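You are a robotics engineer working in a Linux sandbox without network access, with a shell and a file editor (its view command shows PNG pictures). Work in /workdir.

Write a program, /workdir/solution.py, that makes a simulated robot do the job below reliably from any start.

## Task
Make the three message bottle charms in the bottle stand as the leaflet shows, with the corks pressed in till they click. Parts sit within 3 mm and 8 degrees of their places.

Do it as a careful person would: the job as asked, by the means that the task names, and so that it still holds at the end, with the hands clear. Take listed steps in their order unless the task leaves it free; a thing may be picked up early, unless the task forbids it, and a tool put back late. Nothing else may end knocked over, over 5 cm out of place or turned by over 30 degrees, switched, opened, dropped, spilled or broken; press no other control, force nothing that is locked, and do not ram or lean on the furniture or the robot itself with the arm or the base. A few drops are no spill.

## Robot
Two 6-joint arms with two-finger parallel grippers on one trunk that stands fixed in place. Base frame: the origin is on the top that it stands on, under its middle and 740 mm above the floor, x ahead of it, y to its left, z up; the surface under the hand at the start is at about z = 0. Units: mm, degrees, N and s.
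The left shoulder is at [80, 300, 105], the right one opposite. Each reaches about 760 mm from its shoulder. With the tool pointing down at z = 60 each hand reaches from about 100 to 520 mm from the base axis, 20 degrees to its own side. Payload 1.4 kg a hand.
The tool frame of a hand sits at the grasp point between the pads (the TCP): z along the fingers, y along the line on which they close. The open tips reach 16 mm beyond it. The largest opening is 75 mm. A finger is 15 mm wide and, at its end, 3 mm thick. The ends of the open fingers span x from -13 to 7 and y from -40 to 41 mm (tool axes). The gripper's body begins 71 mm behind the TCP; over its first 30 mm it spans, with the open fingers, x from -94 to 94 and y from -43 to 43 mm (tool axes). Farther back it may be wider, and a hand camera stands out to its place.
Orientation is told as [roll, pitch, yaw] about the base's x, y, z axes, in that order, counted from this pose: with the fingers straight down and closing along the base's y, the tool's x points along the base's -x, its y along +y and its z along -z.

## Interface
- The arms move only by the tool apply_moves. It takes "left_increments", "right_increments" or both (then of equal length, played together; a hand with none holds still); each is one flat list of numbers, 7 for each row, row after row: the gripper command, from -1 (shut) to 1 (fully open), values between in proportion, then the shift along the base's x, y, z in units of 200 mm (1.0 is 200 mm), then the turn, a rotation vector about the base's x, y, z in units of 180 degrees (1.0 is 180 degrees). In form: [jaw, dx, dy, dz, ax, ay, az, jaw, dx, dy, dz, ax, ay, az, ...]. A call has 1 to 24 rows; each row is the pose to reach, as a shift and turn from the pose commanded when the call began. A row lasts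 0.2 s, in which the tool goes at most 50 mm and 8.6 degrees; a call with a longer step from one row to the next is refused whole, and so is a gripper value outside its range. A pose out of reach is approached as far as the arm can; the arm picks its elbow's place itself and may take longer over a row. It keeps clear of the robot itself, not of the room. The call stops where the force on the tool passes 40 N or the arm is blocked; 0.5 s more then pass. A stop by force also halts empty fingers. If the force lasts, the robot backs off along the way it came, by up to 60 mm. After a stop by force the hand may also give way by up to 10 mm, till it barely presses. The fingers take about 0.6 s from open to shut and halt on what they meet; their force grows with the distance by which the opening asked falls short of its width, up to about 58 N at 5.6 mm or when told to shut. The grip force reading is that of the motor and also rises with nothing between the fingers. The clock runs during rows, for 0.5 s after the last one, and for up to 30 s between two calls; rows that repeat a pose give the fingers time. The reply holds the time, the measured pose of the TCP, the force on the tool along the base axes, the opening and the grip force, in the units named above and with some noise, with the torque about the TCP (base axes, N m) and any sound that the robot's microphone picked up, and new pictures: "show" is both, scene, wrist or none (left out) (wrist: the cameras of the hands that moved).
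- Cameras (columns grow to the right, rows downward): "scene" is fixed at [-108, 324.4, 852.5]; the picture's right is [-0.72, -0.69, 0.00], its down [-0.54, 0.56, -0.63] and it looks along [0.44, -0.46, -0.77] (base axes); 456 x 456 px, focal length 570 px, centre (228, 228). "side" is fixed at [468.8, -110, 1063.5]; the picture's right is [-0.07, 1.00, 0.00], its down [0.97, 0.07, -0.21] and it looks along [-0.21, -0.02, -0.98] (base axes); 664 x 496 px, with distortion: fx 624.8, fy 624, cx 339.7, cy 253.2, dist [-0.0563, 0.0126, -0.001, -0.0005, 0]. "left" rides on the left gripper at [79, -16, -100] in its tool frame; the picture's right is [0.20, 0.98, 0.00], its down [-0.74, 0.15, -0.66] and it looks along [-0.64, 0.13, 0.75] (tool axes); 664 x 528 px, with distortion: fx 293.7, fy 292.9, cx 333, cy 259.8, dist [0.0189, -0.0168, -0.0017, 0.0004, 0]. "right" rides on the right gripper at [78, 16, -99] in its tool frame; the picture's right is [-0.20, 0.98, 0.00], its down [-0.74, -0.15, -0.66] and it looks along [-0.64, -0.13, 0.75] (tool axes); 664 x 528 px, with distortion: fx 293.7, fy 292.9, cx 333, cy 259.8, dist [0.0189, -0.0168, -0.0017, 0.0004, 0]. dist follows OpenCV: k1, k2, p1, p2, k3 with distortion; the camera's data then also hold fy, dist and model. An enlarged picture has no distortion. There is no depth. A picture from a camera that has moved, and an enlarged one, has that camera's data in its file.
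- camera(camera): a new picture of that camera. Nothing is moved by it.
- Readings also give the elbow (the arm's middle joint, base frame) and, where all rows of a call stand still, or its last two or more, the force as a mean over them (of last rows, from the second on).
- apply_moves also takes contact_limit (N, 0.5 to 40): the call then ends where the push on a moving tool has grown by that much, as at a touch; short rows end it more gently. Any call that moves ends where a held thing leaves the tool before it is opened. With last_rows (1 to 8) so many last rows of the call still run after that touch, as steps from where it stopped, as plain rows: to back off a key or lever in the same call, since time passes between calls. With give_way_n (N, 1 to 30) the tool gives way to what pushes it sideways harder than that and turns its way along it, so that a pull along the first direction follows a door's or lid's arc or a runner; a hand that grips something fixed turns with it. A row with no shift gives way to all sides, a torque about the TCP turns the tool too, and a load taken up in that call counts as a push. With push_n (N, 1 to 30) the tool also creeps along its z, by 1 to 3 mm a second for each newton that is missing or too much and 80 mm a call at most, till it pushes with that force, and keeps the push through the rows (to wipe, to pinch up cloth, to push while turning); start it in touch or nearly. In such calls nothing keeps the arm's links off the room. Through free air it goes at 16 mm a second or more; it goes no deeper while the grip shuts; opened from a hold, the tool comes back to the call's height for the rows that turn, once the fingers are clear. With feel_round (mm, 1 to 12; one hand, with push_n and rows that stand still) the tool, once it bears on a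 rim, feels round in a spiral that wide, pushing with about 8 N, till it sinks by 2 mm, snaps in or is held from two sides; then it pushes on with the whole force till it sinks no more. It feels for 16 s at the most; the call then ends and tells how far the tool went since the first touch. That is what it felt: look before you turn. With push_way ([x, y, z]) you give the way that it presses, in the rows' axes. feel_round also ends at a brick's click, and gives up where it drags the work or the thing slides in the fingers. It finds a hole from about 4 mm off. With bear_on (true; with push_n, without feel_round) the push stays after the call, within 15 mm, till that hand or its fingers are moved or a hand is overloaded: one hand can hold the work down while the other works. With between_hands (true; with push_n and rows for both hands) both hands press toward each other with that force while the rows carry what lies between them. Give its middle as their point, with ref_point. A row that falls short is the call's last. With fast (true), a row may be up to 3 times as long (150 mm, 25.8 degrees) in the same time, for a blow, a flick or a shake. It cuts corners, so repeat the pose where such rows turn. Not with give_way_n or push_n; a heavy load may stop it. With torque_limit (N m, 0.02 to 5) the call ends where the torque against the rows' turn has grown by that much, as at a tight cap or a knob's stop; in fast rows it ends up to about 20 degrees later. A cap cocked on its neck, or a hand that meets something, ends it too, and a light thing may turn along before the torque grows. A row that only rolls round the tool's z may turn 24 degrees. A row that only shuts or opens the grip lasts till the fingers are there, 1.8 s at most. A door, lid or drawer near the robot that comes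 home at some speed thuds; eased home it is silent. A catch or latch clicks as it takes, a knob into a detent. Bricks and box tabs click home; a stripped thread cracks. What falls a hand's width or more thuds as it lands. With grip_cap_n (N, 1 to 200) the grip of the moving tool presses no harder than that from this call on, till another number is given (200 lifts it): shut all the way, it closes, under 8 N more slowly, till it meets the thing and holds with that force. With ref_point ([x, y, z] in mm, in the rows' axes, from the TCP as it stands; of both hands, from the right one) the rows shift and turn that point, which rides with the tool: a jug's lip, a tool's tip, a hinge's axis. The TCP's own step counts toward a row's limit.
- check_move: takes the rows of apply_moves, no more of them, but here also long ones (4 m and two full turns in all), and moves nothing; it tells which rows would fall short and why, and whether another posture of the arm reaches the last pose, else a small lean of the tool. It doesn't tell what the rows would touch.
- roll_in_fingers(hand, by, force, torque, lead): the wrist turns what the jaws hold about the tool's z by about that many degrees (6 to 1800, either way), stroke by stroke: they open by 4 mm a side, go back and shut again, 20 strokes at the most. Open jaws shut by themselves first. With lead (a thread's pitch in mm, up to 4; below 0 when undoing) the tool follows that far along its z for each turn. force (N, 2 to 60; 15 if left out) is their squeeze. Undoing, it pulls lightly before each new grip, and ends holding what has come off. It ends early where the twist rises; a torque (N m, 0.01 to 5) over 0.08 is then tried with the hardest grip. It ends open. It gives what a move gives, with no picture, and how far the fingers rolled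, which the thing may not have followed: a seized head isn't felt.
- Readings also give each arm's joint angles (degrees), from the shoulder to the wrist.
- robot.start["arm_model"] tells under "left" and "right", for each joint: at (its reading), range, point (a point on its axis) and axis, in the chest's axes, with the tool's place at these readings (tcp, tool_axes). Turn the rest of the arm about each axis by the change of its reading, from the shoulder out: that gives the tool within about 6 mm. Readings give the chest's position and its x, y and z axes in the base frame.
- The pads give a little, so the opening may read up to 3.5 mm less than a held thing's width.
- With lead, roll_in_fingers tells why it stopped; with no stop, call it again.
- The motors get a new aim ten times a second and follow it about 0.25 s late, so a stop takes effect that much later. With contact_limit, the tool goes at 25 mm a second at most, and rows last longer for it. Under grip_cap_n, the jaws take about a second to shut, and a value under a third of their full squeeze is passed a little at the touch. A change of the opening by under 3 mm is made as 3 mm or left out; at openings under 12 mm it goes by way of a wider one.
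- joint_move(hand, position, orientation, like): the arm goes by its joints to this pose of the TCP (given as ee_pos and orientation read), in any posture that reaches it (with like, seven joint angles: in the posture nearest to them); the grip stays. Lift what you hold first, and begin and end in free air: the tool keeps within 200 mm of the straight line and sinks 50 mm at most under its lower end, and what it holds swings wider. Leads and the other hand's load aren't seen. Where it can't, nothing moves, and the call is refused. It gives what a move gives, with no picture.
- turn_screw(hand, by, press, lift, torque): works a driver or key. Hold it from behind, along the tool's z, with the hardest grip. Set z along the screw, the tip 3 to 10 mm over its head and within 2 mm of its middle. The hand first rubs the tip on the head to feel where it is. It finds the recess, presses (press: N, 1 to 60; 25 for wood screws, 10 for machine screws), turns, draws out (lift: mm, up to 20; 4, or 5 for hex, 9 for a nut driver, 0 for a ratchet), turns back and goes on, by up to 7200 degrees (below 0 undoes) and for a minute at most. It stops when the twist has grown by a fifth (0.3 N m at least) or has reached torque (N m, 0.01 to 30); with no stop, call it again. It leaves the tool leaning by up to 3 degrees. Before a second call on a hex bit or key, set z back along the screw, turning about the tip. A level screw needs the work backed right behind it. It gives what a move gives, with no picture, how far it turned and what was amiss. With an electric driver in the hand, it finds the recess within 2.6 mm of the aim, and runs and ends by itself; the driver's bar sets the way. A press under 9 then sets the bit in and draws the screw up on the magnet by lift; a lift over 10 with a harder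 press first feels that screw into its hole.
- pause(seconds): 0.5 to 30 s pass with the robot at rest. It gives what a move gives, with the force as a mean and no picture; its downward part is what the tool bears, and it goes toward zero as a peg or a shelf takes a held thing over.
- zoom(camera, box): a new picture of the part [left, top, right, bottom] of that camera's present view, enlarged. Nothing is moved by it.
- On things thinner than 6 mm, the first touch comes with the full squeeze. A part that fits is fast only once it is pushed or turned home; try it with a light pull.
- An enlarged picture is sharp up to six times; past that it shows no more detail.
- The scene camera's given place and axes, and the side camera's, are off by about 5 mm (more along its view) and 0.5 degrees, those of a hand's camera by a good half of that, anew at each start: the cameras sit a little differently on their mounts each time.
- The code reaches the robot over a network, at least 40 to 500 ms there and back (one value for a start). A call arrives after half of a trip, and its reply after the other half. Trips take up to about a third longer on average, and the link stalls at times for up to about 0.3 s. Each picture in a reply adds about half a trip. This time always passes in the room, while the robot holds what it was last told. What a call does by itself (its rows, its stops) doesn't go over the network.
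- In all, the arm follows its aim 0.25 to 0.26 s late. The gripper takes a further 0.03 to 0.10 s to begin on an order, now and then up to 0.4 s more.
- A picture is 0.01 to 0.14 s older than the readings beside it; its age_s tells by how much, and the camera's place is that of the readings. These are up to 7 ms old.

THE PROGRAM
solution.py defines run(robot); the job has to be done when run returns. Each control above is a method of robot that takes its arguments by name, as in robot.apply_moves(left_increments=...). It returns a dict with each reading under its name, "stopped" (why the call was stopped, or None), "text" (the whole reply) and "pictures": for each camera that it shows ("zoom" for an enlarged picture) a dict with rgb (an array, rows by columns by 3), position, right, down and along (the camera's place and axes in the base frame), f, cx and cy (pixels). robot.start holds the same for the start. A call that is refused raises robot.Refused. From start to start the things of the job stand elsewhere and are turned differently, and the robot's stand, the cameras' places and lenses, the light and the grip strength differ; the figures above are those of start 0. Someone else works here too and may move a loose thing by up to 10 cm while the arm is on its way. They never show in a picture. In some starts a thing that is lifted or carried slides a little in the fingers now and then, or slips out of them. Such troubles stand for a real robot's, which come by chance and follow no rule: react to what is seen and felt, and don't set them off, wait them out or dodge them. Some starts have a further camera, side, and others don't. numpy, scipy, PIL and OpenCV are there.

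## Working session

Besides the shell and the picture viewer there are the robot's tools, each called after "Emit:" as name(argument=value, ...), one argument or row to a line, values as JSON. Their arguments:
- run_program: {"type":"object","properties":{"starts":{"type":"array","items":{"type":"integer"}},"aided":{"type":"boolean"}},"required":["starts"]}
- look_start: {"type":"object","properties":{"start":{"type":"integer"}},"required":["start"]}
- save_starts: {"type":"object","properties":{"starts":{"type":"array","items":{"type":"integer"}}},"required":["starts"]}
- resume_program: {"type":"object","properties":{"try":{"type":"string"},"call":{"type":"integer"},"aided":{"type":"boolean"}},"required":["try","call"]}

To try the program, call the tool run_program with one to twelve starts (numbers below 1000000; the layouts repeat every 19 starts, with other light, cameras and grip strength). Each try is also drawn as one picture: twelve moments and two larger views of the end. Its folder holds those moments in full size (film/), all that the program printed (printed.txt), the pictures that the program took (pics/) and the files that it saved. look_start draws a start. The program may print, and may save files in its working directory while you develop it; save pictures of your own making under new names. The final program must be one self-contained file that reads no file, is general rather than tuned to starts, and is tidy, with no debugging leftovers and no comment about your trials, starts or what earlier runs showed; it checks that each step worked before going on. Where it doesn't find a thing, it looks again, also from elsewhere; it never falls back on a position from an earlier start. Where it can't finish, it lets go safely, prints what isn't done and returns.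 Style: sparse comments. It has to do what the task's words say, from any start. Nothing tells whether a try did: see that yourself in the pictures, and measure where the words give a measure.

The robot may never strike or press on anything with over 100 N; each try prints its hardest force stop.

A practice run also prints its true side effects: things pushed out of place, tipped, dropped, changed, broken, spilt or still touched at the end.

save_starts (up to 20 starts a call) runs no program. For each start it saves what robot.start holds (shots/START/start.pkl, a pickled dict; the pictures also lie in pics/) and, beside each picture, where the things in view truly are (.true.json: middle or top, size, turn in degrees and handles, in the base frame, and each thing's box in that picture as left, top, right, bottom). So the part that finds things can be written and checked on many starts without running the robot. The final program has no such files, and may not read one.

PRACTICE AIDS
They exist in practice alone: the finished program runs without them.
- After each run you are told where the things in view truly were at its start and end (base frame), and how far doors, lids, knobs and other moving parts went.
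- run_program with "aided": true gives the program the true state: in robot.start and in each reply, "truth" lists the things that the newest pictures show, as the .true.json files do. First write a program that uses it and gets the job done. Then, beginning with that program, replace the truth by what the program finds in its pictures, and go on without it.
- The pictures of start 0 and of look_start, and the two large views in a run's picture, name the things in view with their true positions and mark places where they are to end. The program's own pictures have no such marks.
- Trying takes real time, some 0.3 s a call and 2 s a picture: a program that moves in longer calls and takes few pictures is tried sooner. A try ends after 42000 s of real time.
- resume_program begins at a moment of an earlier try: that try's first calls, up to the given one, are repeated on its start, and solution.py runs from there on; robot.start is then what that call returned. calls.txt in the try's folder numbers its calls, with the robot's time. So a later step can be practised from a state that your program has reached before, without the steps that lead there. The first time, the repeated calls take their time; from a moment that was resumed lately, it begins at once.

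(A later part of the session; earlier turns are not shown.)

View /workdir/v/a.png

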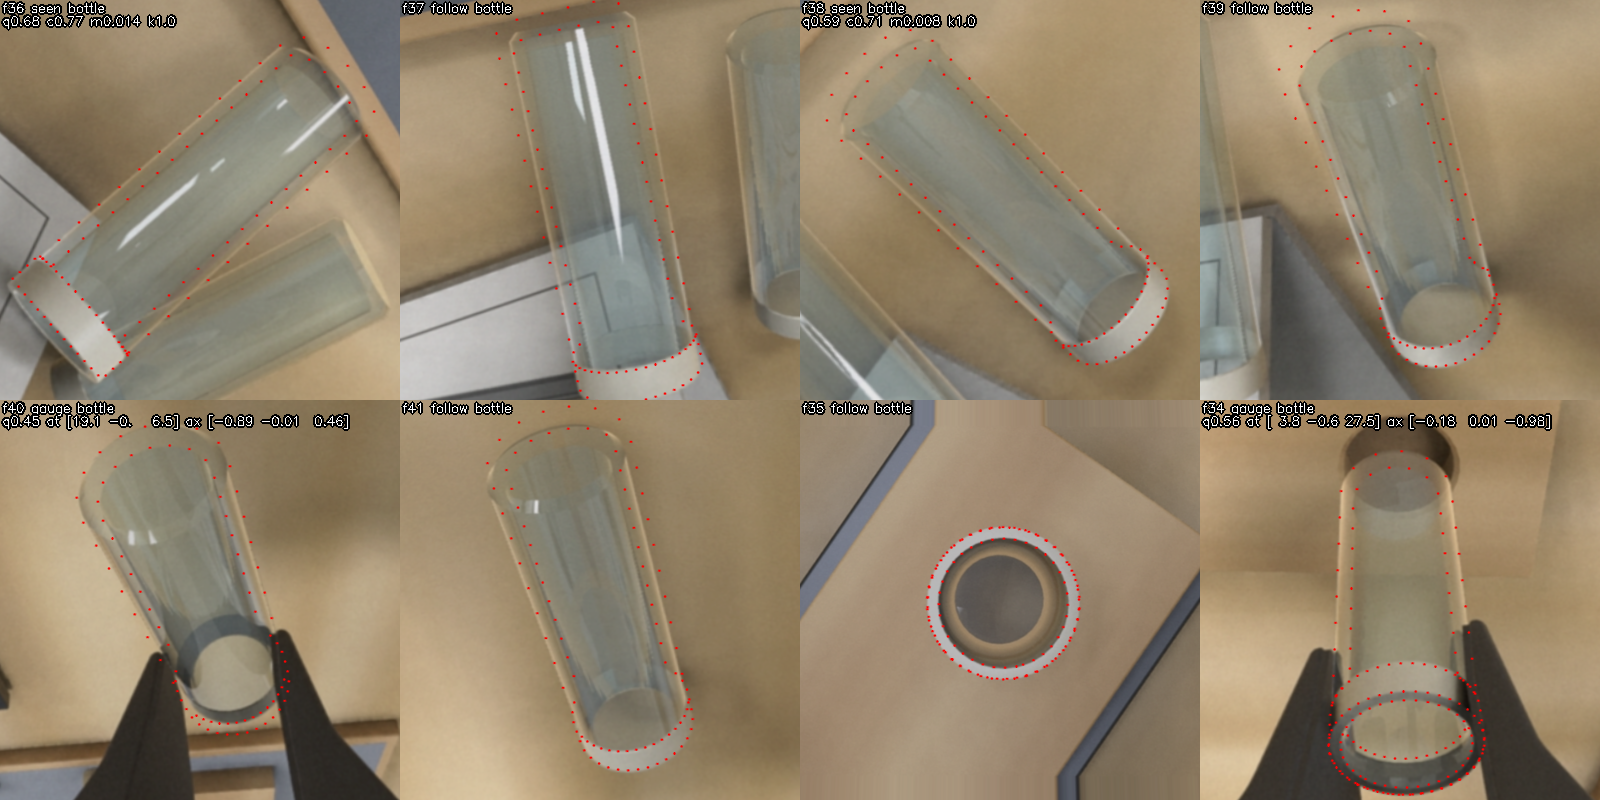

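```bash
cd /workdir && ls src bak && wc -l src/*.py && cat build.sh && cat src/i_job.py
```

```text
bak:
c4a
c5a
c5b
c6a
c6b
c7a
c8a
c8b
src_281812

src:
a_geom.py
b_view.py
c_room.py
d_parts.py
e_arm.py
f_cell.py
g_sight.py
h_plan.py
i_job.py
w_run.py
x_collect.py
x_dev.py
x_exp.py
x_fing.py
x_fric.py
x_pinch.py
x_res.py
x_restore.py
   179 src/a_geom.py
    93 src/b_view.py
   296 src/c_room.py
   514 src/d_parts.py
   273 src/e_arm.py
   214 src/f_cell.py
   228 src/g_sight.py
   262 src/h_plan.py
   341 src/i_job.py
     6 src/w_run.py
    45 src/x_collect.py
   129 src/x_dev.py
     5 src/x_exp.py
    49 src/x_fing.py
    14 src/x_fric.py
    47 src/x_pinch.py
    12 src/x_res.py
    24 src/x_restore.py
  2731 total
#!/bin/bash
# usage: build.sh [extra src names]
cd /workdir; cat src/[a-w]_*.py $(for n in "$@"; do echo src/$n.py; done) > solution.py; python3 -m py_compile solution.py


# ---------------------------------------------------------------- handling parts

SQUEEZE = {"bottle": 35, "pearl": 14, "scroll": 10, "cork": 25}
IN_GRIP, ON_TOP = (10, 15, 20, 24), (12, 20, 26, 30, 30)
NUDGES = np.vstack([np.zeros(3), 1.8 * bearing(np.array([0.0, 120, 240, 60, 180, 300]))])


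class Hands(Planner):
    """Takes parts, carries them and puts them in."""

    def grip(self, arm, part, hold):
        """Goes over a part, looks once more and takes hold of it; gives the picture from above it."""
        in_part = inv(part.T) @ hold.tool
        self.park(self.other(arm))
        arm.set_opening(hold.opening)
        self.travel(arm, arm.joints_for(above(hold.tool, HOVER)))
        wide = self.look(arm)
        if self.clear_view(wide.eye, part.place) > 2:
            if not self.follow_up(part, self.zoom(arm, wide, (part.place, part.reach + 12))):
                raise Trouble(f"the {part} does not show where it was")
            self.seat(part)
        self.scan(arm, wide, part.place, 130)
        tool = part.T @ in_part
        if self.room_for(arm, arm.joints_for(tool), hold.opening, [part])[0] < 0:
            raise Trouble(f"no room to take the {part}")
        arm.approach(*[above(tool, by) for by in (26, 14, 6, 0)])
        for _ in range(2):
            if norm(arm.short_of(tool)) > 1.6:
                arm.approach(tool)
        arm.set_opening(0, grip_cap_n=SQUEEZE[part.kind])
        grasp = as_held(part, inv(arm.tool) @ part.T)
        if not 2 * part.radius - 4 < arm.opening < part.width(grasp) + 2:
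            raise Trouble(f"the fingers missed the {part}")
        arm.held, arm.taken, arm.grasp = part, grasp, grasp
        return wide

    def lift(self, arm, part, hold):
        """Picks a part up; tells whether it came without the fabric."""
        before = self.grip(arm, part, hold)
        arm.rise(above(arm.tool, HOVER))
        if hold.fabric > 2 * FABRIC_GAP:
            return True
        before.hide(move(part.T, part.points()), 3.0)
        return not cloth_moved(before, self.look(arm), part.place)

    def measure(self, arm, slot=None):
        """Looks at the held part, and at the bottle that it is meant for."""
        part, bottle = arm.held, self.installed.get(("bottle", slot))
        if not arm.holds():
            raise Trouble(f"the {part} has left the fingers")
        balls = [(move(arm.tool, arm.grasp[:3, 3]), part.reach + 14)] + [(self.mouth(part.kind, slot), 16) for _ in range(bottle is not None)]
        view = self.zoom(arm, self.look(arm), *balls)
        self.gauge(arm, view)
        if part.kind == "cork" and slot is not None:
            arm.grasp = arm.grasp @ inv(part.T) @ part.eyelet(view)[0]
        if bottle is not None:
            view.hide(move(part.T, part.points()), 2.0)
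            if self.follow_up(bottle, view, 2):
                self.seat(bottle)

    def carry(self, arm, target, slot=None):
        """Brings the held part over a target, as measured there; gives the hold for it, if there is one."""
        moved = False
        for _ in range(6):
            aim = target()
            hold = None if aim is None else self.putting(arm, arm.held, arm.grasp, aim)
            if hold is None:
                break
            far, turned = gap(above(hold.tool, HOVER), arm.tool)
            if moved and far < 12 and turned < 9:
                return hold
            stops = self.way(arm, arm.joints_for(above(hold.tool, HOVER)))
            if stops is None:
                self.tried.append(hold.tool)
                continue
            arm.swing(stops)
            moved = True
            try:
                self.measure(arm, slot)
            except Trouble:
                if slot is not None or not arm.holds():
                    raise
        return None

    def let_go(self, arm, opening):
        part, tool = arm.held, arm.tool
        part.T, part.P, part.view = tool @ arm.grasp, spread(1.0, 2.0), None
        arm.set_opening(opening)
        arm.held = None
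        arm.rise(above(tool, HOVER))

    def set_down(self, arm, planned=None):
        """Puts the held part down as planned, or else wherever the grasp allows; tells whether it stayed so."""
        part = arm.held
        part.T = arm.tool @ arm.grasp
        level = unit(part.axis * (1, 1, 0) + 1e-3 * EX)
        for target in (planned, self.put_aside(part), self.put_aside(part, level), self.put_aside(part, part.axis, (0, 5, 10))):
            hold = self.carry(arm, lambda: target)
            if hold is not None:
                break
        else:
            hold = self.straight_down(arm)
        arm.approach(*[above(hold.tool, by) for by in (20, 9, 4)])
        arm.line(hold.tool, 3.0)
        self.let_go(arm, hold.opening)
        stayed = self.follow_up(part, self.zoom(arm, self.look(arm), (part.place, part.reach + 12)))
        if stayed:
            self.seat(part)
        return stayed

    def straight_down(self, arm):
        """The lowest hold right under the hand in which nothing is touched."""
        part, opening = arm.held, arm.opening + 8
        tools = shift(np.outer(np.arange(0, 400, 2.0), -EZ)) @ arm.tool
        room = np.minimum(self.room_for(arm, arm.joints_for(tools), opening, [part]),
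                          self.distance(move(tools @ arm.grasp, part.points()), [part]).min(1))
        return Hold(0.0, tools[np.argmin(np.r_[room[1:] > 0.5, False])], opening, 0.0)

    def insert(self, arm, slot):
        """Brings the held part home and lets go of it."""
        part = arm.held

        def target():
            return self.in_stand(part, arm.grasp, slot, measured=True)

        def home():
            """The tool's pose at the end, and how deep the part is in by then."""
            if target() is None:
                raise Trouble(f"the {part} has slid in the fingers")
            place = target().poses[0, :3, 3]
            return pose(heading_kept, place) @ inv(arm.grasp), (self.mouth(part.kind, slot) - place)[2] + part.depth(EZ)

        hold = self.carry(arm, target, slot)
        if hold is None:
            raise Trouble(f"the {part} sits badly in the fingers")
        heading_kept = (hold.tool @ arm.grasp)[:3, :3]
        self.tried.append(hold.tool)
        for aside in NUDGES:
            tool, depth = home()
            arm.approach(*[shift(EZ * (max(depth, 0) + by)) @ tool for by in (18, 11)])
            self.measure(arm, slot)
            tool, depth = home()
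            tool = shift(aside) @ tool
            for _ in range(3):
                arm.approach(*[shift(EZ * (max(depth, 0) + by)) @ tool for by in (6, 2.5)])
                if norm(arm.short_of(tool)[:2]) < 0.6:
                    break
            inside = shift(EZ * max(depth - 7, 0)) @ tool
            if not arm.line(inside, 2.5) and arm.short_of(inside)[2] > -3.5:
                break
        else:
            raise Trouble(f"the {part} does not go in")
        if part.kind == "cork":
            arm.set_opening(0, grip_cap_n=200)
            self.press(arm, IN_GRIP)
        else:
            arm.line(tool, 2.5)
        self.let_go(arm, hold.opening)

    @staticmethod
    def press(arm, forces):
        """Presses ever harder till the cork clicks, and takes the push off again."""
        for newtons in forces:
            if not arm.snapped:
                arm.push(newtons)
        arm.ease_off()

    def press_on_top(self, arm, cork, slot):
        """Presses a cork that stands loose in its bottle with the fingertips, one on each side of the eyelet."""
        wide = self.look(arm)
        cork.T = pose(along_axis(EZ, cork.T[:3, :3]), self.mouth("cork", slot) + EZ * (SEATED["cork"] + 1))
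        if not self.follow_up(cork, self.zoom(arm, wide, (cork.place, cork.reach + 12))):
            raise Trouble("the cork does not stand in its bottle")
        top = self.mouth("cork", slot) + EZ * (SEATED["cork"] + 7)
        tool = pose(along_axis(-EZ, arm.tool[:3, :3]), top) @ shift(-16 * EZ)
        arm.set_opening(10)
        arm.approach(*[shift(EZ * by) @ tool for by in (22, 14, 9, 1)])
        self.press(arm, ON_TOP)
        arm.rise(above(tool, HOVER))

    def free_hands(self):
        """After a mishap: brings both hands into free air and empties them."""
        for arm in self.arms.values():
            if arm.held is not None and not arm.holds():
                arm.held.T = arm.tool @ arm.grasp
                self.forget(arm.held)
                arm.held = None
            if arm.held is None and arm.jaw == -1:
                arm.set_opening(arm.opening + 9)
            if arm.tool[2, 3] < 105 and self.room_for(arm, arm.q, arm.opening, [arm.held])[0] < 25:
                arm.rise(above(arm.tool, min(HOVER, 120 - arm.tool[2, 3])))
            if arm.held is not None:
                self.set_down(arm)


# ---------------------------------------------------------------- the job

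ORDER = {"bottle": [None] * 3, "pearl": PEARLS, "scroll": SCROLLS, "cork": [None] * 3}
SLOTS = ("left", "middle", "right")


class Job(Hands):
    """Makes the charms in the leaflet's order, and checks each step."""

    def __init__(self, robot):
        super().__init__(robot)
        self.aligned = set()

    def peer(self, slot):
        """An enlarged picture from straight above a place in the stand."""
        for arm in self.arms.values():
            wide = self.look_at(arm, self.mouth("bottle", slot) + EZ * 48, 185)
            if wide is not None:
                return self.zoom(arm, wide, (self.mouth("bottle", slot) + EZ * 48, 22))
        raise Trouble("no view into the stand")

    def confirm(self, part, slot):
        """Looks whether a part is in its place, and notes it as done if so."""
        part.T = pose(along_axis(EZ, part.T[:3, :3]), self.mouth(part.kind, slot) + EZ * SEATED[part.kind])
        part.P = spread(1.0, 1.5)
        view = self.peer(slot)
        if part.kind in ("bottle", "cork"):
            there = self.follow_up(part, view) and norm((part.place - self.mouth(part.kind, slot))[:2]) < 2
        else:
            there = part.shows_inside(view)
        if not there:
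            self.forget(part)
            raise Trouble(f"the {part} is not in the stand")
        self.seat(part)
        part.home, self.installed[part.kind, slot] = slot, part

    def fetch(self, kind, slot):
        """A loose part for a slot, freshly measured."""
        look = ORDER[kind][slot] or kind

        def loose():
            return [part for part in self.parts if part.look == look and part.home is None]

        def effort(part):
            away = norm(part.place - self.mouth(kind, slot))
            return -999 if away < 25 else away - 300 * part.axis[2] + 900 * part.tries

        for _ in range(4):
            if look in self.last_seen or all(part.tries for part in loose()):
                self.survey([look], self.last_seen.pop(look, self.mouth(kind, slot)))
            self.weed()
            if not loose():
                break
            part = min(loose(), key=effort)
            if self.inspect(part):
                part.tries += 1
                return part
        raise Trouble(f"no loose {new_part(look)} was found")

    def install(self, kind, slot):
        part, failures = self.fetch(kind, slot), len(self.tried)
        for _ in range(6):
            plan = self.plan(part, slot)
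            if plan is None:
                raise Trouble(f"no way to take the {part}")
            arm = plan.arm
            self.tried.append(plan.pick.tool)
            alone = self.lift(arm, part, plan.pick)
            if alone and plan.target is None:
                break
            stayed = self.set_down(arm, plan.target if alone else self.close_by(part, arm.grasp, 24))
            if not alone:
                self.cloth.extend(move(arm.tool, EZ * 12))
            if not stayed and not self.inspect(part):
                raise Trouble(f"the {part} did not stay where it was set down")
        else:
            raise Trouble(f"the {part} did not get to the stand")
        arm.snapped = False
        try:
            self.insert(arm, slot)
        except Trouble:
            if arm.held is None or arm.holds() or norm((arm.tool[:3, 3] - self.mouth(kind, slot))[:2]) > 30:
                raise
            self.let_go(arm, 2 * part.radius + 8)
        if kind == "cork" and not arm.snapped:
            self.press_on_top(arm, part, slot)
            if not arm.snapped:
                raise Trouble("the cork did not click")
        self.confirm(part, slot)
        del self.tried[failures:]

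    def align(self, slot):
        """Turns a finished charm in the stand till its eyelet faces the front."""
        cork = self.installed["cork", slot]
        for _ in range(4):
            view = self.peer(slot)
            if not self.follow_up(cork, view):
                raise Trouble("a cork does not show in the stand")
            cork.T = cork.eyelet(view)[0]
            askew = wrap(heading(cork.T[:3, 0]) - self.estimate["stand"][2], 180)
            if abs(askew) < 4:
                return self.aligned.add(slot)
            self.twist(cork, -askew)

    def twist(self, cork, degrees):
        arm, tools = self.arms["right"], cork.T @ pose(SPINS) @ inv(pose(DOWN, EZ * 13))
        for share in (1.0, 0.5, 0.25):
            spin = pose(turn(EZ, degrees * share))
            free = self.room_for(arm, arm.joints_for(cork.T @ spin @ inv(cork.T) @ tools), 34, [cork]) > 2
            for _, hold in self.holds(arm, tools[free], np.zeros(free.sum()), [34, 28], [cork]):
                self.grip(arm, cork, hold)
                arm.line(arm.tool @ arm.grasp @ spin @ inv(arm.grasp), 8.0)
                return self.let_go(arm, hold.opening)
        raise Trouble("no way to turn the charm")

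    def attempt(self, step, *arguments):
        try:
            self.free_hands()
            step(*arguments)
        except (Trouble, self.robot.Refused, ValueError, IndexError, cv2.error) as trouble:
            print(f"Mishap: {trouble}.")

    def work(self):
        self.map_room()
        self.survey(COUNTS)
        before = None
        for kind in ORDER:
            for slot in [0, 1, 2] * 6:
                if (kind, slot) not in self.installed and (before is None or (before, slot) in self.installed):
                    self.attempt(self.install, kind, slot)
            before = kind
        for slot in [0, 1, 2] * 2:
            if ("cork", slot) in self.installed and slot not in self.aligned:
                self.attempt(self.align, slot)

    def finish(self):
        for arm in list(self.arms.values()) * 2:
            self.attempt(self.park, arm)
        for slot, name in enumerate(SLOTS):
            undone = [kind for kind in ORDER if (kind, slot) not in self.installed]
            if undone:
                print(f"Not done: the {name} charm lacks its {', '.join(undone)}.")
            elif slot not in self.aligned:
                print(f"Not done: the eyelet of the {name} charm is askew.")
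```

```bash
cd /workdir && cat src/e_arm.py
```

```text
# ---------------------------------------------------------------- arms

def slab(*sections):
    """Corners of a solid given by sections (z, x from, x to, y from, y to)."""
    return np.array([(x, y, z) for z, x0, x1, y0, y1 in sections for x in (x0, x1) for y in (y0, y1)], float)


def skin(corners, step):
    """Points along the edges and across the faces of a solid of two sections."""
    a, b, c = (np.linspace(0, 1, int(norm(corners[k] - corners[0]) / step) + 2) for k in (4, 2, 1))
    t = grid(a, b, c)
    t = t[((t == 0) | (t == 1)).any(1)]
    weights = np.prod([np.where(grid([0, 1], [0, 1], [0, 1])[:, k], t[:, k:k + 1], 1 - t[:, k:k + 1]) for k in range(3)], axis=0)
    return weights @ corners


# A finger's sections, with y counted outward from its pad.
FINGER = [(16, -6, 6.5, 0, 3), (6, -15.5, 7, 0, 5), (-10, -30.5, 7, 0, 8.5), (-34, -54, 7.5, 0, 19), (-52, -95, 8, 0, 27), (-68, -96, 8, 0, 27)]
BODY = [slab((-64, -94, 8, -43, 43), (-86, -94, 8, -43, 43)), slab((-86, -90, -14, -28, 28), (-175, -72, -14, -28, 28))]
FULL_OPENING = 75.0
SOFTNESS = 1.1  # mm by which the tool gives way to a newton
PARKED = np.array([0, -25, -28, 80, 0, 0.0])


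def fingers(opening):
    solids = [slab(a, b) + (0, opening / 2, 0) for a, b in zip(FINGER, FINGER[1:])]
    return solids + [solid * (1, -1, 1) for solid in solids]


@functools.lru_cache(None)
def hand_points(opening, fine):
    if not fine:
        return np.unique(np.vstack(fingers(opening) + BODY), axis=0)
    return np.unique(np.vstack([skin(solid, 5 if solid[:, 2].min() >= -20 else 14) for solid in fingers(opening)]
                               + [skin(solid, 20) for solid in BODY]).round(1), axis=0)


# Balls on the wrist and the forearm, as (link, centre with all joints at zero, radius).
ARM_BALLS = ([(3, (339, 0, z), 42) for z in (470, 500)] + [(3, (300, 0, 440), 42), (2, (265, 0, 429), 48)]
             + [(2, (x, 0, 429), 38) for x in (80, 140, 200)] + [(2, (20, 0, 369), 60)])
UPPER_BALLS = [(1, (20, 0, z), 42) for z in (170, 235, 300)] + [(0, (10, 0, 40), 70), (0, (10, 0, 100), 52)]


class Arm:
    """One arm: its commands, its readings, and the true poses behind them."""

    def __init__(self, robot, hand, estimate):
        self.robot, self.hand, self.estimate = robot, hand, estimate
        self.side = 1 if hand == "left" else -1
        self.base = shift((60, 300 * self.side, 0))
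        self.reply, self.jaw, self.lash, self.travelled = robot.start, 1.0, 0.0, 0.0
        self.command = read_pose(robot.start, hand)
        self.q = ik(inv(self.base) @ self.command)
        self.mount = inv(self.command) @ View(robot.start["pictures"][hand]).told
        block = self.mount[:3, 3] + (4, 0, -10)
        ball = 20 * unit(grid(*[(-1, 0, 1)] * 3))
        self.camera_points = np.vstack([block + ball, np.linspace(block, (-10, block[1], -125), 6)])
        self.gains, self.tints = np.ones(3, np.float32), []
        self.held, self.taken, self.grasp, self.lead = None, np.eye(4), np.eye(4), np.zeros(3)
        self.snapped = self.crept = False

    @property
    def errors(self):
        return self.estimate[self.hand]

    @property
    def opening(self):
        return self.reply[self.hand + "_gripper_width"]

    @property
    def force(self):
        return np.array(self.reply.get(self.hand + "_mean force", self.reply[self.hand + "_ft_force"]))

    def foot(self, errors):
        return self.base @ nudge(errors[ERROR["foot"]])

    def true_pose(self, q, errors=None, torque=None):
        errors = self.errors if errors is None else errors
        q = q + joint_error(errors, loads(q) if torque is None else torque, self.lash)
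        return self.foot(errors) @ fk(q) @ nudge(errors[ERROR["drift"]])

    def joints_for(self, T):
        """The readings at which the tool truly stands at T."""
        errors = self.errors
        q = ik(inv(self.foot(errors)) @ T @ inv(nudge(errors[ERROR["drift"]])))
        return q - joint_error(errors, loads(q - errors[ERROR["offset"]]), self.lash)

    @property
    def tool(self):
        return self.true_pose(self.q)

    @property
    def lens(self):
        """The camera's pose in the tool's frame."""
        return nudge(self.errors[ERROR["mount"]]) @ self.mount

    def frames(self, q):
        return self.foot(self.errors) @ np.array(links(q + joint_error(self.errors, loads(q), 0.0)))

    def shape(self, frames, opening, fine):
        """Points and radii that cover the hand and the forearm, for many postures."""
        own = np.vstack([hand_points(round(opening), fine), self.camera_points])
        pts = [move(frames[5] @ TOOL, own)] + [move(frames[k], [centre]) for k, centre, _ in ARM_BALLS]
        spare = np.clip((10 - own[:, 2]) * 0.035, 0, 3)
        return np.concatenate(pts, axis=1), np.r_[spare, [ball[2] for ball in ARM_BALLS]]

    def parked(self, which):
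        frames = links(PARKED)
        return [(move(self.base @ frames[k], centre), radius) for k, centre, radius in which]

    def note(self, reply):
        self.reply = reply
        for sound in re.findall("snap|click|pop", str(reply.get("heard"))):
            self.snapped = sound != "pop"
        self.arrive(ik(inv(self.base) @ read_pose(reply, self.hand)))

    def arrive(self, q):
        if np.isfinite(q).all():
            self.lash = float(np.clip(self.lash + (q[0] - self.q[0]) / 0.08, -1, 1))
            self.travelled += np.abs(q - self.q).max()
            self.q = q

    def follow(self, path, jaws=None, **options):
        """Plays rows of joint angles; gives the reason if the robot stopped them."""
        poses = self.base @ fk(np.array(path))
        jaws = [self.jaw] * len(poses) if jaws is None else jaws
        for k in range(0, len(poses), 24):
            rows = [[jaw, *(T[:3, 3] - self.command[:3, 3]) / 200, *rotvec(T[:3, :3] @ self.command[:3, :3].T) / 180]
                    for jaw, T in zip(jaws[k:k + 24], poses[k:k + 24])]
            try:
                reply = self.robot.apply_moves(**{self.hand + "_increments": np.ravel(rows).tolist()}, **options)
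            except self.robot.Refused as refusal:
                raise Trouble(f"a move was refused: {refusal}")
            self.command, self.jaw = poses[k + len(rows) - 1], jaws[k + len(rows) - 1]
            if not reply["stopped"]:
                for q in path[k:k + len(rows)]:
                    if abs(q[0] - self.q[0]) > 0.5:
                        self.arrive(q)
            self.note(reply)
            short = re.findall(r"short by ([\d.]+) mm", reply["text"])
            if reply["stopped"] or max(map(float, short), default=0) > 2.5:
                self.command = read_pose(reply, self.hand)
                return reply["stopped"] or "the pose is out of reach"
        return None

    def check_command(self):
        """In free air: brings the pose that is thought to be commanded in line with the readings."""
        reading = read_pose(self.reply, self.hand)
        far, turned = gap(self.command, reading)
        self.command = blend(self.command, reading, 1.0 if self.crept or far > 7 or turned > 2.5 else 0.15)
        self.crept = False

    @property
    def aim(self):
        """The joint angles that are commanded."""
        return ik(inv(self.base) @ self.command)

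    def straight(self, T, step):
        """Joint angles along a straight line to a true pose."""
        A = self.true_pose(self.aim)
        far, turned = gap(A, T)
        n = int(max(far / step, turned / min(7.0, step / 2))) + 1
        return self.joints_for(np.array([blend(A, T, (k + 1) / n) for k in range(n)]))

    def line(self, T, step=15.0, **options):
        """A straight move to a true pose; gives the reason if it was stopped."""
        path = self.straight(shift(self.lead) @ T, step)
        if slack(path).min() < -1:
            raise Trouble("a straight move is out of reach")
        return self.follow([*path, path[-1]], **options)

    def approach(self, *poses, step=10.0):
        """Goes through poses in free air, and learns on the way how far the tool trails its command."""
        for T in poses:
            stopped = self.line(T, step)
            if stopped:
                raise Trouble(f"the {self.hand} arm was stopped: {stopped}")
            self.lead = np.clip(self.lead + 0.65 * self.short_of(T), -4, 4)

    def short_of(self, T):
        """The way that the fingertips or the held part still have to go to a pose."""
        point = EZ * 12 if self.held is None else self.grasp[:3, 3]
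        return move(T, point) - move(self.tool, point)

    def rise(self, T):
        """Goes up toward a pose as far as the joints allow."""
        path, self.lead = np.clip(self.straight(T, 10.0), LOW, HIGH), np.zeros(3)
        path = [self.aim, *path[np.isfinite(path).all(1)]]
        self.go_freely(path[1:] + path[-1:])

    def go_freely(self, path):
        stopped = self.follow(path)
        if stopped:
            raise Trouble(f"the {self.hand} arm was stopped: {stopped}")
        self.check_command()

    def swing(self, stops):
        """Goes through sets of joint angles, in rows as long as are allowed."""
        path, q, self.lead = [], self.aim, np.zeros(3)
        for goal in stops:
            n = 1
            while True:
                steps = np.linspace(q, goal, n + 1)
                poses = fk(steps)
                if all(far < 38 and turned < 7.8 for far, turned in map(gap, poses, poses[1:])):
                    break
                n += 1
            path += list(steps[1:])
            q = goal
        self.go_freely(path + [q])

    def set_opening(self, mm, rows=2, **options):
        jaw = float(np.clip(2 * mm / FULL_OPENING - 1, -1, 1))
        self.follow([self.aim] * rows, [jaw] * rows, **options)

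    def holds(self):
        least = 2 * self.held.radius - 6
        if self.opening > least and self.reply["stopped"]:
            self.set_opening(0)
        return self.opening > least

    def push(self, newtons):
        self.crept = True
        self.follow([self.aim] * 8, push_n=newtons)

    def ease_off(self):
        """Takes back most of the way by which a push has crept past what it pressed on."""
        self.command = read_pose(self.reply, self.hand) @ shift(EZ * np.clip(SOFTNESS * self.force[2], 0, 32))
        self.lead = np.zeros(3)
        self.line(self.tool @ shift(EZ * 4), 6.0)

    def balance(self, view):
        """Sets the camera's colours so that the boards' felt is neutral."""
        for name in set(view.matched) - {"stand"}:
            own = grid(np.arange(-100, 101, 10), [-110, -90, 0, 10, 110], [FELT_Z])
            uv = view.pixels(move(self.estimate.place(name), own))
            felt = sample(view.rgb, uv)[view.sees(uv)] + 1
            self.tints += list(felt[:, 1:2] / felt)
        if self.tints:
            view.gains = self.gains = np.median(self.tints, axis=0).astype(np.float32)

    def mask(self, view):
        T = view.T @ inv(self.lens)
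        for solid in fingers(self.opening) + BODY:
            view.hide(move(T, solid), 1.0)

    def picture(self):
        """A wide picture, and the camera's pose as a function of this arm's errors."""
        view = View(self.robot.camera(camera=self.hand)["pictures"][self.hand])
        q = ik(inv(self.base) @ view.told @ inv(self.mount))
        torque = loads(q)
        self.estimate.age(self.hand, self.travelled)
        self.travelled = 0.0

        def camera(errors):
            return self.true_pose(q, errors, torque) @ nudge(errors[ERROR["mount"]]) @ self.mount

        view.T = camera(self.errors)
        self.mask(view)
        return view, camera

    def enlarge(self, wide, pts, most=6.0):
        """An enlarged picture round some points of a wide one."""
        uv = wide.pixels(pts)
        half = np.clip(((uv.max(0) - uv.min(0)) / wide.size).max(), 1 / most, 1) * (wide.size - 1) / 2
        middle = np.clip((uv.max(0) + uv.min(0)) / 2, half, wide.size - 1 - half)
        box = np.round(np.r_[middle - half, middle + half]).astype(int).tolist()
        view = View(self.robot.zoom(camera=self.hand, box=box)["pictures"]["zoom"])
        view.T, view.gains = wide.T @ inv(wide.told) @ view.told, self.gains
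        self.mask(view)
        return view
```

```bash
cd /workdir && cat src/g_sight.py && cat ins.py && cat src/x_exp.py src/w_run.py
```

```text
# ---------------------------------------------------------------- keeping track of parts

COUNTS = {"bottle": 3, "cork": 3, **{colour: 1 for colour in CHROMA}}
LEVELS = (STAND_TOP, 20.0, 18.0, FELT_Z, 0.0)
FLOORS = (STAND_FLOOR, BOARD[2])


def new_part(look):
    kind = "pearl" if look in PEARLS else "scroll" if look in CHROMA else look
    return Part(kind, look if look in CHROMA else None, np.eye(4))


def off_ray(view, point, other):
    """Distance of a point from the line of sight to another."""
    return norm(np.cross(unit(other - view.eye), point - view.eye))


class Watch(Cell):
    """Finds the loose parts and keeps their poses up to date."""

    def __init__(self, robot):
        super().__init__(robot)
        self.rejected, self.last_seen, self.installed = [], {}, {}

    def missing(self):
        return [look for look, count in COUNTS.items() if sum(part.look == look for part in self.parts) < count]

    def look(self, arm):
        """A wide picture; the parts, and the pictures of them, keep their places beside the nearest fixture."""
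        before = self.estimate.places()
        view = super().look(arm)
        for part in self.parts:
            name = "stand" if part.home is not None else min(before, key=lambda name: norm(part.place - before[name][:3, 3]))
            change = self.estimate.place(name) @ inv(before[name])
            if part.home is not None or norm(move(change, part.place) - part.place) < 12:
                part.T = change @ part.T
                if part.view is not None:
                    part.view.T = change @ part.view.T
        return view

    @staticmethod
    def zoom(arm, wide, *balls):
        """An enlarged picture that holds some balls, each given as (middle, radius)."""
        ring = bearing(np.arange(0, 360, 30.0))
        return arm.enlarge(wide, np.vstack([point + half * ring @ along_axis(point - wide.eye).T for point, half in balls]))

    def resting(self, part, view, point, axis, along=0.0):
        """The pose of a part that rests on something, with one point of its axis in the line of sight to a point."""
        ray = unit(point - view.eye)
        for level in LEVELS:
            place = view.eye + ray * (level + part.depth(axis) + along * axis[2] - view.eye[2]) / ray[2] - along * axis
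            if self.ground(place) > level - 0.6:
                break
        return pose(along_axis(axis), place)

    def holes(self):
        """The mouth, radius and floor height of every hole."""
        return [(move(place, (x, y, top)), radius, STAND_FLOOR if name == "stand" else BOARD[2])
                for name, place in self.estimate.places().items() for y, _, _, top, xs, radius in RACKS[name] for x in xs]

    def seat(self, part):
        """Uses that a part stands or lies on a level face, where its fitted pose agrees with that."""
        def impose(k, error, doubt):
            gain = part.P @ k / (k @ part.P @ k + doubt ** 2)
            part.T, part.P = shifted(part.T, gain * error), part.P - np.outer(gain, k @ part.P)

        ends = self.ground(move(part.T, np.outer([-0.7, 0, 0.7], EZ * part.reach)))
        if abs(part.axis[2]) > 0.993:
            for k in (0, 1):
                impose(np.eye(6)[3 + k], np.degrees(np.cross(part.axis, EZ * np.sign(part.axis[2]))[k]), 0.05)
        elif abs(part.axis[2]) < 0.09 and np.ptp(ends) < 1:
            impose(np.r_[0, 0, 0, unit(np.cross(EZ, part.axis))], np.degrees(part.axis[2]), 0.3)
        pts = move(part.T, part.points())
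        low = pts[pts[:, 2] < pts[:, 2].min() + 1.0].mean(0)
        low[2] = part.place[2] - part.depth(part.axis)
        doubt = part.P[:3, 2] / (part.P[2, 2] + 0.25 ** 2)
        errors = [level - low[2] for level in {*LEVELS, *FLOORS, *self.supports(part, low)}
                  if np.isclose(self.supports(part, low + doubt * (level - low[2])), level).any()]
        error = min(errors, key=abs, default=-99)
        if -1.5 - 3 * math.sqrt(part.P[2, 2]) < error < 1.5 + 5 * math.sqrt(part.P[2, 2]):
            impose(np.eye(6)[2], error, 0.25)

    def supports(self, part, low):
        """The heights that a part's lowest point may have at some place."""
        heights = list(self.ground(low + grid([-3, 3], [-3, 3], [0])))
        for mouth, radius, floor in self.holes():
            if norm((low - mouth)[:2]) < 6 and part.axis[2] > 0.99:
                heights += [floor] if radius > part.radius else [mouth[2] - 8] * (part.kind == "cork")
        return heights

    def identify(self, arm, wide, look, point, direction):
        """Takes an enlarged picture of a spotted place; gives the part that is there, if any."""
        part = new_part(look)
        if direction is EZ:
            poses = [self.resting(part, wide, point, EZ, 29.0)]
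        else:
            across = None if direction is None else np.cross(direction, point - wide.eye)
            poses = [self.resting(part, wide, point, axis) for axis in part.axes(across)]
        reach = 18 if part.kind == "bottle" and direction is not EZ else 8
        scores, places = part.slide(wide, poses, reach)
        if scores.max() < 0.25:
            return None
        view = self.zoom(arm, wide, (places[scores.argmax()], part.reach + 18))
        quality, part.T, part.P = part.locate(view, poses, reach, spread(5, 8))
        if not part.plausible(view, part.T, quality) or any(other.distance(part.place) < 0 for other in self.parts):
            return None
        part.score, part.view = quality, view
        self.seat(part)
        return part

    def scan(self, arm, wide, middle, half):
        """Adds the parts that a wide picture shows round a point and that are not known yet."""
        self.cloth.carve(wide)
        holes = [mouth for mouth, _, _ in self.holes()]
        for strength, look, point, direction in spot(wide, COUNTS, middle, half):
            wanted = look in self.missing()
            known = [part for part in self.parts if part.look == look or part.home is not None or not wanted]
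            line = point + unit(wide.eye - point) * np.arange(-25, 90, 4.0)[:, None]
            if (any(part.distance(line).min() < 5 for part in known) or self.behind_leaflet(point) > 3
                    or (look == "cork" and min(off_ray(wide, hole, point) for hole in holes) < 9)
                    or (not wanted and strength < (0.62 if look == "cork" else 0.48))
                    or sum(look == name and norm(point - at) < 12 for name, at in self.rejected) >= (3 if wanted else 1)):
                continue
            part = self.identify(arm, wide, look, point, direction)
            if part is None:
                self.rejected.append((look, point))
            else:
                self.parts.append(part)

    def survey(self, wanted, near=None):
        """Looks over the table, beginning near a point, till the wanted parts are found."""
        stand = self.estimate.place("stand")
        stops = [("right", (300, 40)), ("right", (120, 100)), ("right", (-100, 100)), ("left", (-200, 60)), ("left", (-380, 130)),
                 ("right", (420, 120)), ("right", (380, -40)), ("right", (150, -60)), ("right", (0, 170)), ("right", (-120, -60)),
                 ("left", (-380, -30)), ("left", (-250, 200))]
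        stops = [(self.arms[hand], move(stand, (*at, 0))) for hand, at in stops]
        if near is not None:
            stops = [(self.nearest_arm(near), near * (1, 1, 0))] + sorted(stops, key=lambda stop: norm(stop[1] - near))
        for k, (arm, target) in enumerate(stops * 2):
            if not set(wanted) & set(self.missing()) and (near is not None or k >= 5):
                return
            wide = self.look_at(arm, target, 330 if k < len(stops) else 270, slant=30 if k < len(stops) else 12)
            if wide is not None:
                self.scan(arm, wide, wide.eye, 420)

    def nearest_arm(self, point):
        return min(self.arms.values(), key=lambda arm: norm(point - arm.base[:3, 3]) + 60 * arm.side)

    def inspect(self, part):
        """Fits a part afresh in a close picture, together with its last one; forgets it if it isn't there."""
        across = None if part.view is None else part.place - part.view.eye
        for slant in (28, 42, 12):
            for arm in (self.nearest_arm(part.place), self.other(self.nearest_arm(part.place))):
                wide = self.look_at(arm, part.place, 200, slant=slant, across=across)
                if wide is not None:
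                    break
            else:
                continue
            view = self.zoom(arm, wide, (part.place, part.reach + 16))
            axes = part.axes()
            if part.kind == "bottle":
                axes = axes[(np.abs(axes @ part.axis) > 0.92) | (axes[:, 2] == 1)]
            poses = [part.T] + [pose(along_axis(axis, part.T[:3, :3]), part.place) for axis in axes]
            quality, T, P = part.locate(view, poses, 9, spread(5, 8), part.view)
            if part.plausible(view, T, quality):
                part.T, part.P, part.score, part.view, part.sure = T, P, quality, view, True
                self.seat(part)
                twins = [other for other in self.parts if other is not part and other.distance(part.place) < 0]
                if any(other.home is not None for other in twins):
                    break
                self.parts = [other for other in self.parts if other not in twins]
                self.scan(arm, wide, part.place, 130)
                return True
            if quality < 0.35 and slant != 28:
                break
        self.forget(part)
        return False

    def weed(self):
        """Where more parts of a sort are known than there are, takes a closer look at the least clear ones."""
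        for look, count in COUNTS.items():
            for _ in range(4):
                alike = [part for part in self.parts if part.look == look]
                doubtful = [part for part in alike if not part.sure and part.home is None]
                if len(alike) > count and doubtful:
                    self.inspect(min(doubtful, key=lambda part: part.score))

    def forget(self, part):
        self.parts = [other for other in self.parts if other is not part]
        self.rejected, self.last_seen[part.look] = [], part.place

    def follow_up(self, part, view, reach=5):
        """Corrects a part's pose by one more picture; tells whether it is still there."""
        start = pose(part.T[:3, :3], part.slide(view, [part.T], reach)[1][0])
        share, T, P = part.fit(view, part.T, part.P + spread(0.8, 1.0), start)
        quality = (share + part.agreement(view, T)) / 2
        if quality < 0.4:
            return False
        part.T, part.P, part.view = T, P, view
        return True

    def gauge(self, arm, view):
        """Measures how the held part sits between the fingers: as it was taken, unless it has clearly slid."""
        part, tool = arm.held, view.T @ inv(arm.lens)
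        pad, axes, part.shaded = shift((0, 0, 10)), np.kron(np.eye(2), tool[:3, :3]), True
        turns = [0] if part.kind == "pearl" else [0, *np.arange(-90, -1, 6.0), *np.arange(6, 91, 6.0)]
        poses = [tool @ pad @ pose(turn(EY, a)) @ inv(pad) @ arm.taken for a in turns]
        scores, places = part.slide(view, poses, 9)
        likely = dict.fromkeys([0, *np.argsort(0.002 * np.abs(turns) - part.evidence(view, poses, scores))[:3]])
        fits = []
        for slid, k in [(False, 0)] + [(True, k) for k in likely]:
            start = pose(poses[k][:3, :3], places[k]) if slid else poses[0]
            mm = max(0.7, norm(start[:3, 3] - poses[k][:3, 3]))
            pitch = 3.0 if k or part.kind == "bottle" else 0.2
            share, T, _ = part.fit(view, poses[k], axes @ spread((mm, 0.6, mm), (0.6, pitch, 0.6)) @ axes.T, start)
            quality = (share + part.agreement(view, T)) / 2
            toll = 0.03 * slid + 0.04 * (k > 0) + 0.0015 * angle(T[:3, 2], poses[0][:3, 2])
            fits.append((part.evidence(view, [T], [quality])[0] - toll, quality, slid, T))
        part.shaded = False
        _, quality, slid, T = max(fits, key=lambda fit: fit[0])
        if quality < 0.3:
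            raise Trouble(f"the {part} does not show in the fingers")
        part.T, arm.grasp = T, inv(tool) @ T
        if slid:
            arm.taken = arm.grasp
        return quality
import re,glob,sys,collections,numpy as np
# for each insertion attempt: kind, last lateral miss before, shortfall, force at the 'inside' move
rows=collections.defaultdict(list)
for f in sorted(sum([glob.glob(f'runs/{r}_*/log.txt') for r in sys.argv[1:]],[])):
    L=open(f).read().split('\n'); kind=None; seq=None; pre=0
    for i,l in enumerate(L):
        m=re.search(r'BEGIN install (\w+)',l)
        if m: kind=m[1]
        if ' gauge ' in l:
            seq=[] if pre==2 or pre>=5 else None; pre=0; continue
        m=re.search(r'line \w+ left \[(.*?)\] \S+ F \[(.*?)\]',l)
        if m:
            pre+=1
            if seq is not None:
                seq.append((np.array(m[1].split(),float),np.array(m[2].split(),float)))
                k=len(seq)
                if k%2==1 and k>1 and (np.hypot(*seq[-2][0][:2])<0.6 or k==7):
                    rows[kind].append((seq[-1][0][2],seq[-1][1][2],np.hypot(*seq[-1][0][:2]),f[5:16],l.split()[0],k)); seq=None
        elif 'jaw' in l: seq=None; pre=0
for k,r in rows.items():
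    r.sort(); z=np.array([x[0] for x in r]); print(k,len(r),np.percentile(z,[10,50,75,90]).round(1),'rounds',np.bincount([x[5]//2 for x in r]))
    print('  ',' '.join('%s%s:%.1f/%.0fN'%(x[3][-2:],x[4],x[0],x[1]) for x in r if x[0]>2.6))

_run = run
def run(robot):
    try: _run(Spy(robot))
    finally: say('END'); finish()


def run(robot):
    job = Job(robot)
    job.attempt(job.work)
    job.finish()
```

```bash
cd /workdir && python3 ins.py 027 | tail -60; ls; ls runs 2>/dev/null | tail -5
```

```text
bottle 60 [-0.7  2.8  5.7  6.4] rounds [ 0 37 16  7]
   67[95:2.7/1N 74[262:2.9/1N 74[202:3.0/1N 70[84:3.1/2N 74[78:3.8/4N 74[188:3.8/0N 64[135:4.0/2N 69[82:4.0/2N 74[92:5.0/5N 64[207:5.0/5N 74[195:5.4/4N 74[112:5.4/6N 74[130:5.6/4N 68[192:5.7/6N 75[161:5.7/4N 64[128:5.7/5N 68[185:5.8/6N 64[184:5.8/6N 64[200:5.9/4N 68[160:6.0/6N 68[169:6.2/5N 68[178:6.2/4N 74[85:6.2/5N 64[142:6.3/6N 68[153:6.4/5N 75[143:6.4/6N 64[191:6.5/6N 68[146:6.5/4N 64[218:6.5/4N 75[152:7.0/5N 64[121:7.7/6N
pearl 28 [-0.2  0.3  0.7  1. ] rounds [ 0 19  5  4]
   
scroll 30 [-0.6  0.4  0.9  1.2] rounds [ 0 21  8  1]
   
cork 29 [0.1 0.6 0.9 1.5] rounds [ 0 16  9  4]
   
__pycache__
b1.txt
b2.txt
bak
bench.py
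big.py
build.sh
cases.py
dev.py
e1.py
ed.py
fake.py
fits.py
ins.py
lg.sh
log.txt
mont.py
old_geom.py
old_view.py
peers.py
pics
replan.py
res.sh
runs
shots
slips.py
solution.py
src
start0
t1.py
t10.py
t11.py
t12.py
t13.py
t14.py
t15.py
t16.py
t17.py
t18.py
t19.py
t2.py
t20.py
t21.py
t22.py
t23.py
t24.py
t25.py
t26.py
t3.py
t30.py
t31.py
t32.py
t33.py
t34.py
t35.py
t36.py
t37.py
t38.py
t39.py
t4.py
t40.py
t41.py
t42.py
t43.py
t44.py
t45.py
t46.py
t47.py
t48.py
t49.py
t5.py
t6.py
t7.py
t8.py
t9.py
tab.py
tf.py
tg.py
tl.py
tn.py
tr.py
v
vs.py
027_start70
027_start71
027_start73
027_start74
027_start75
```

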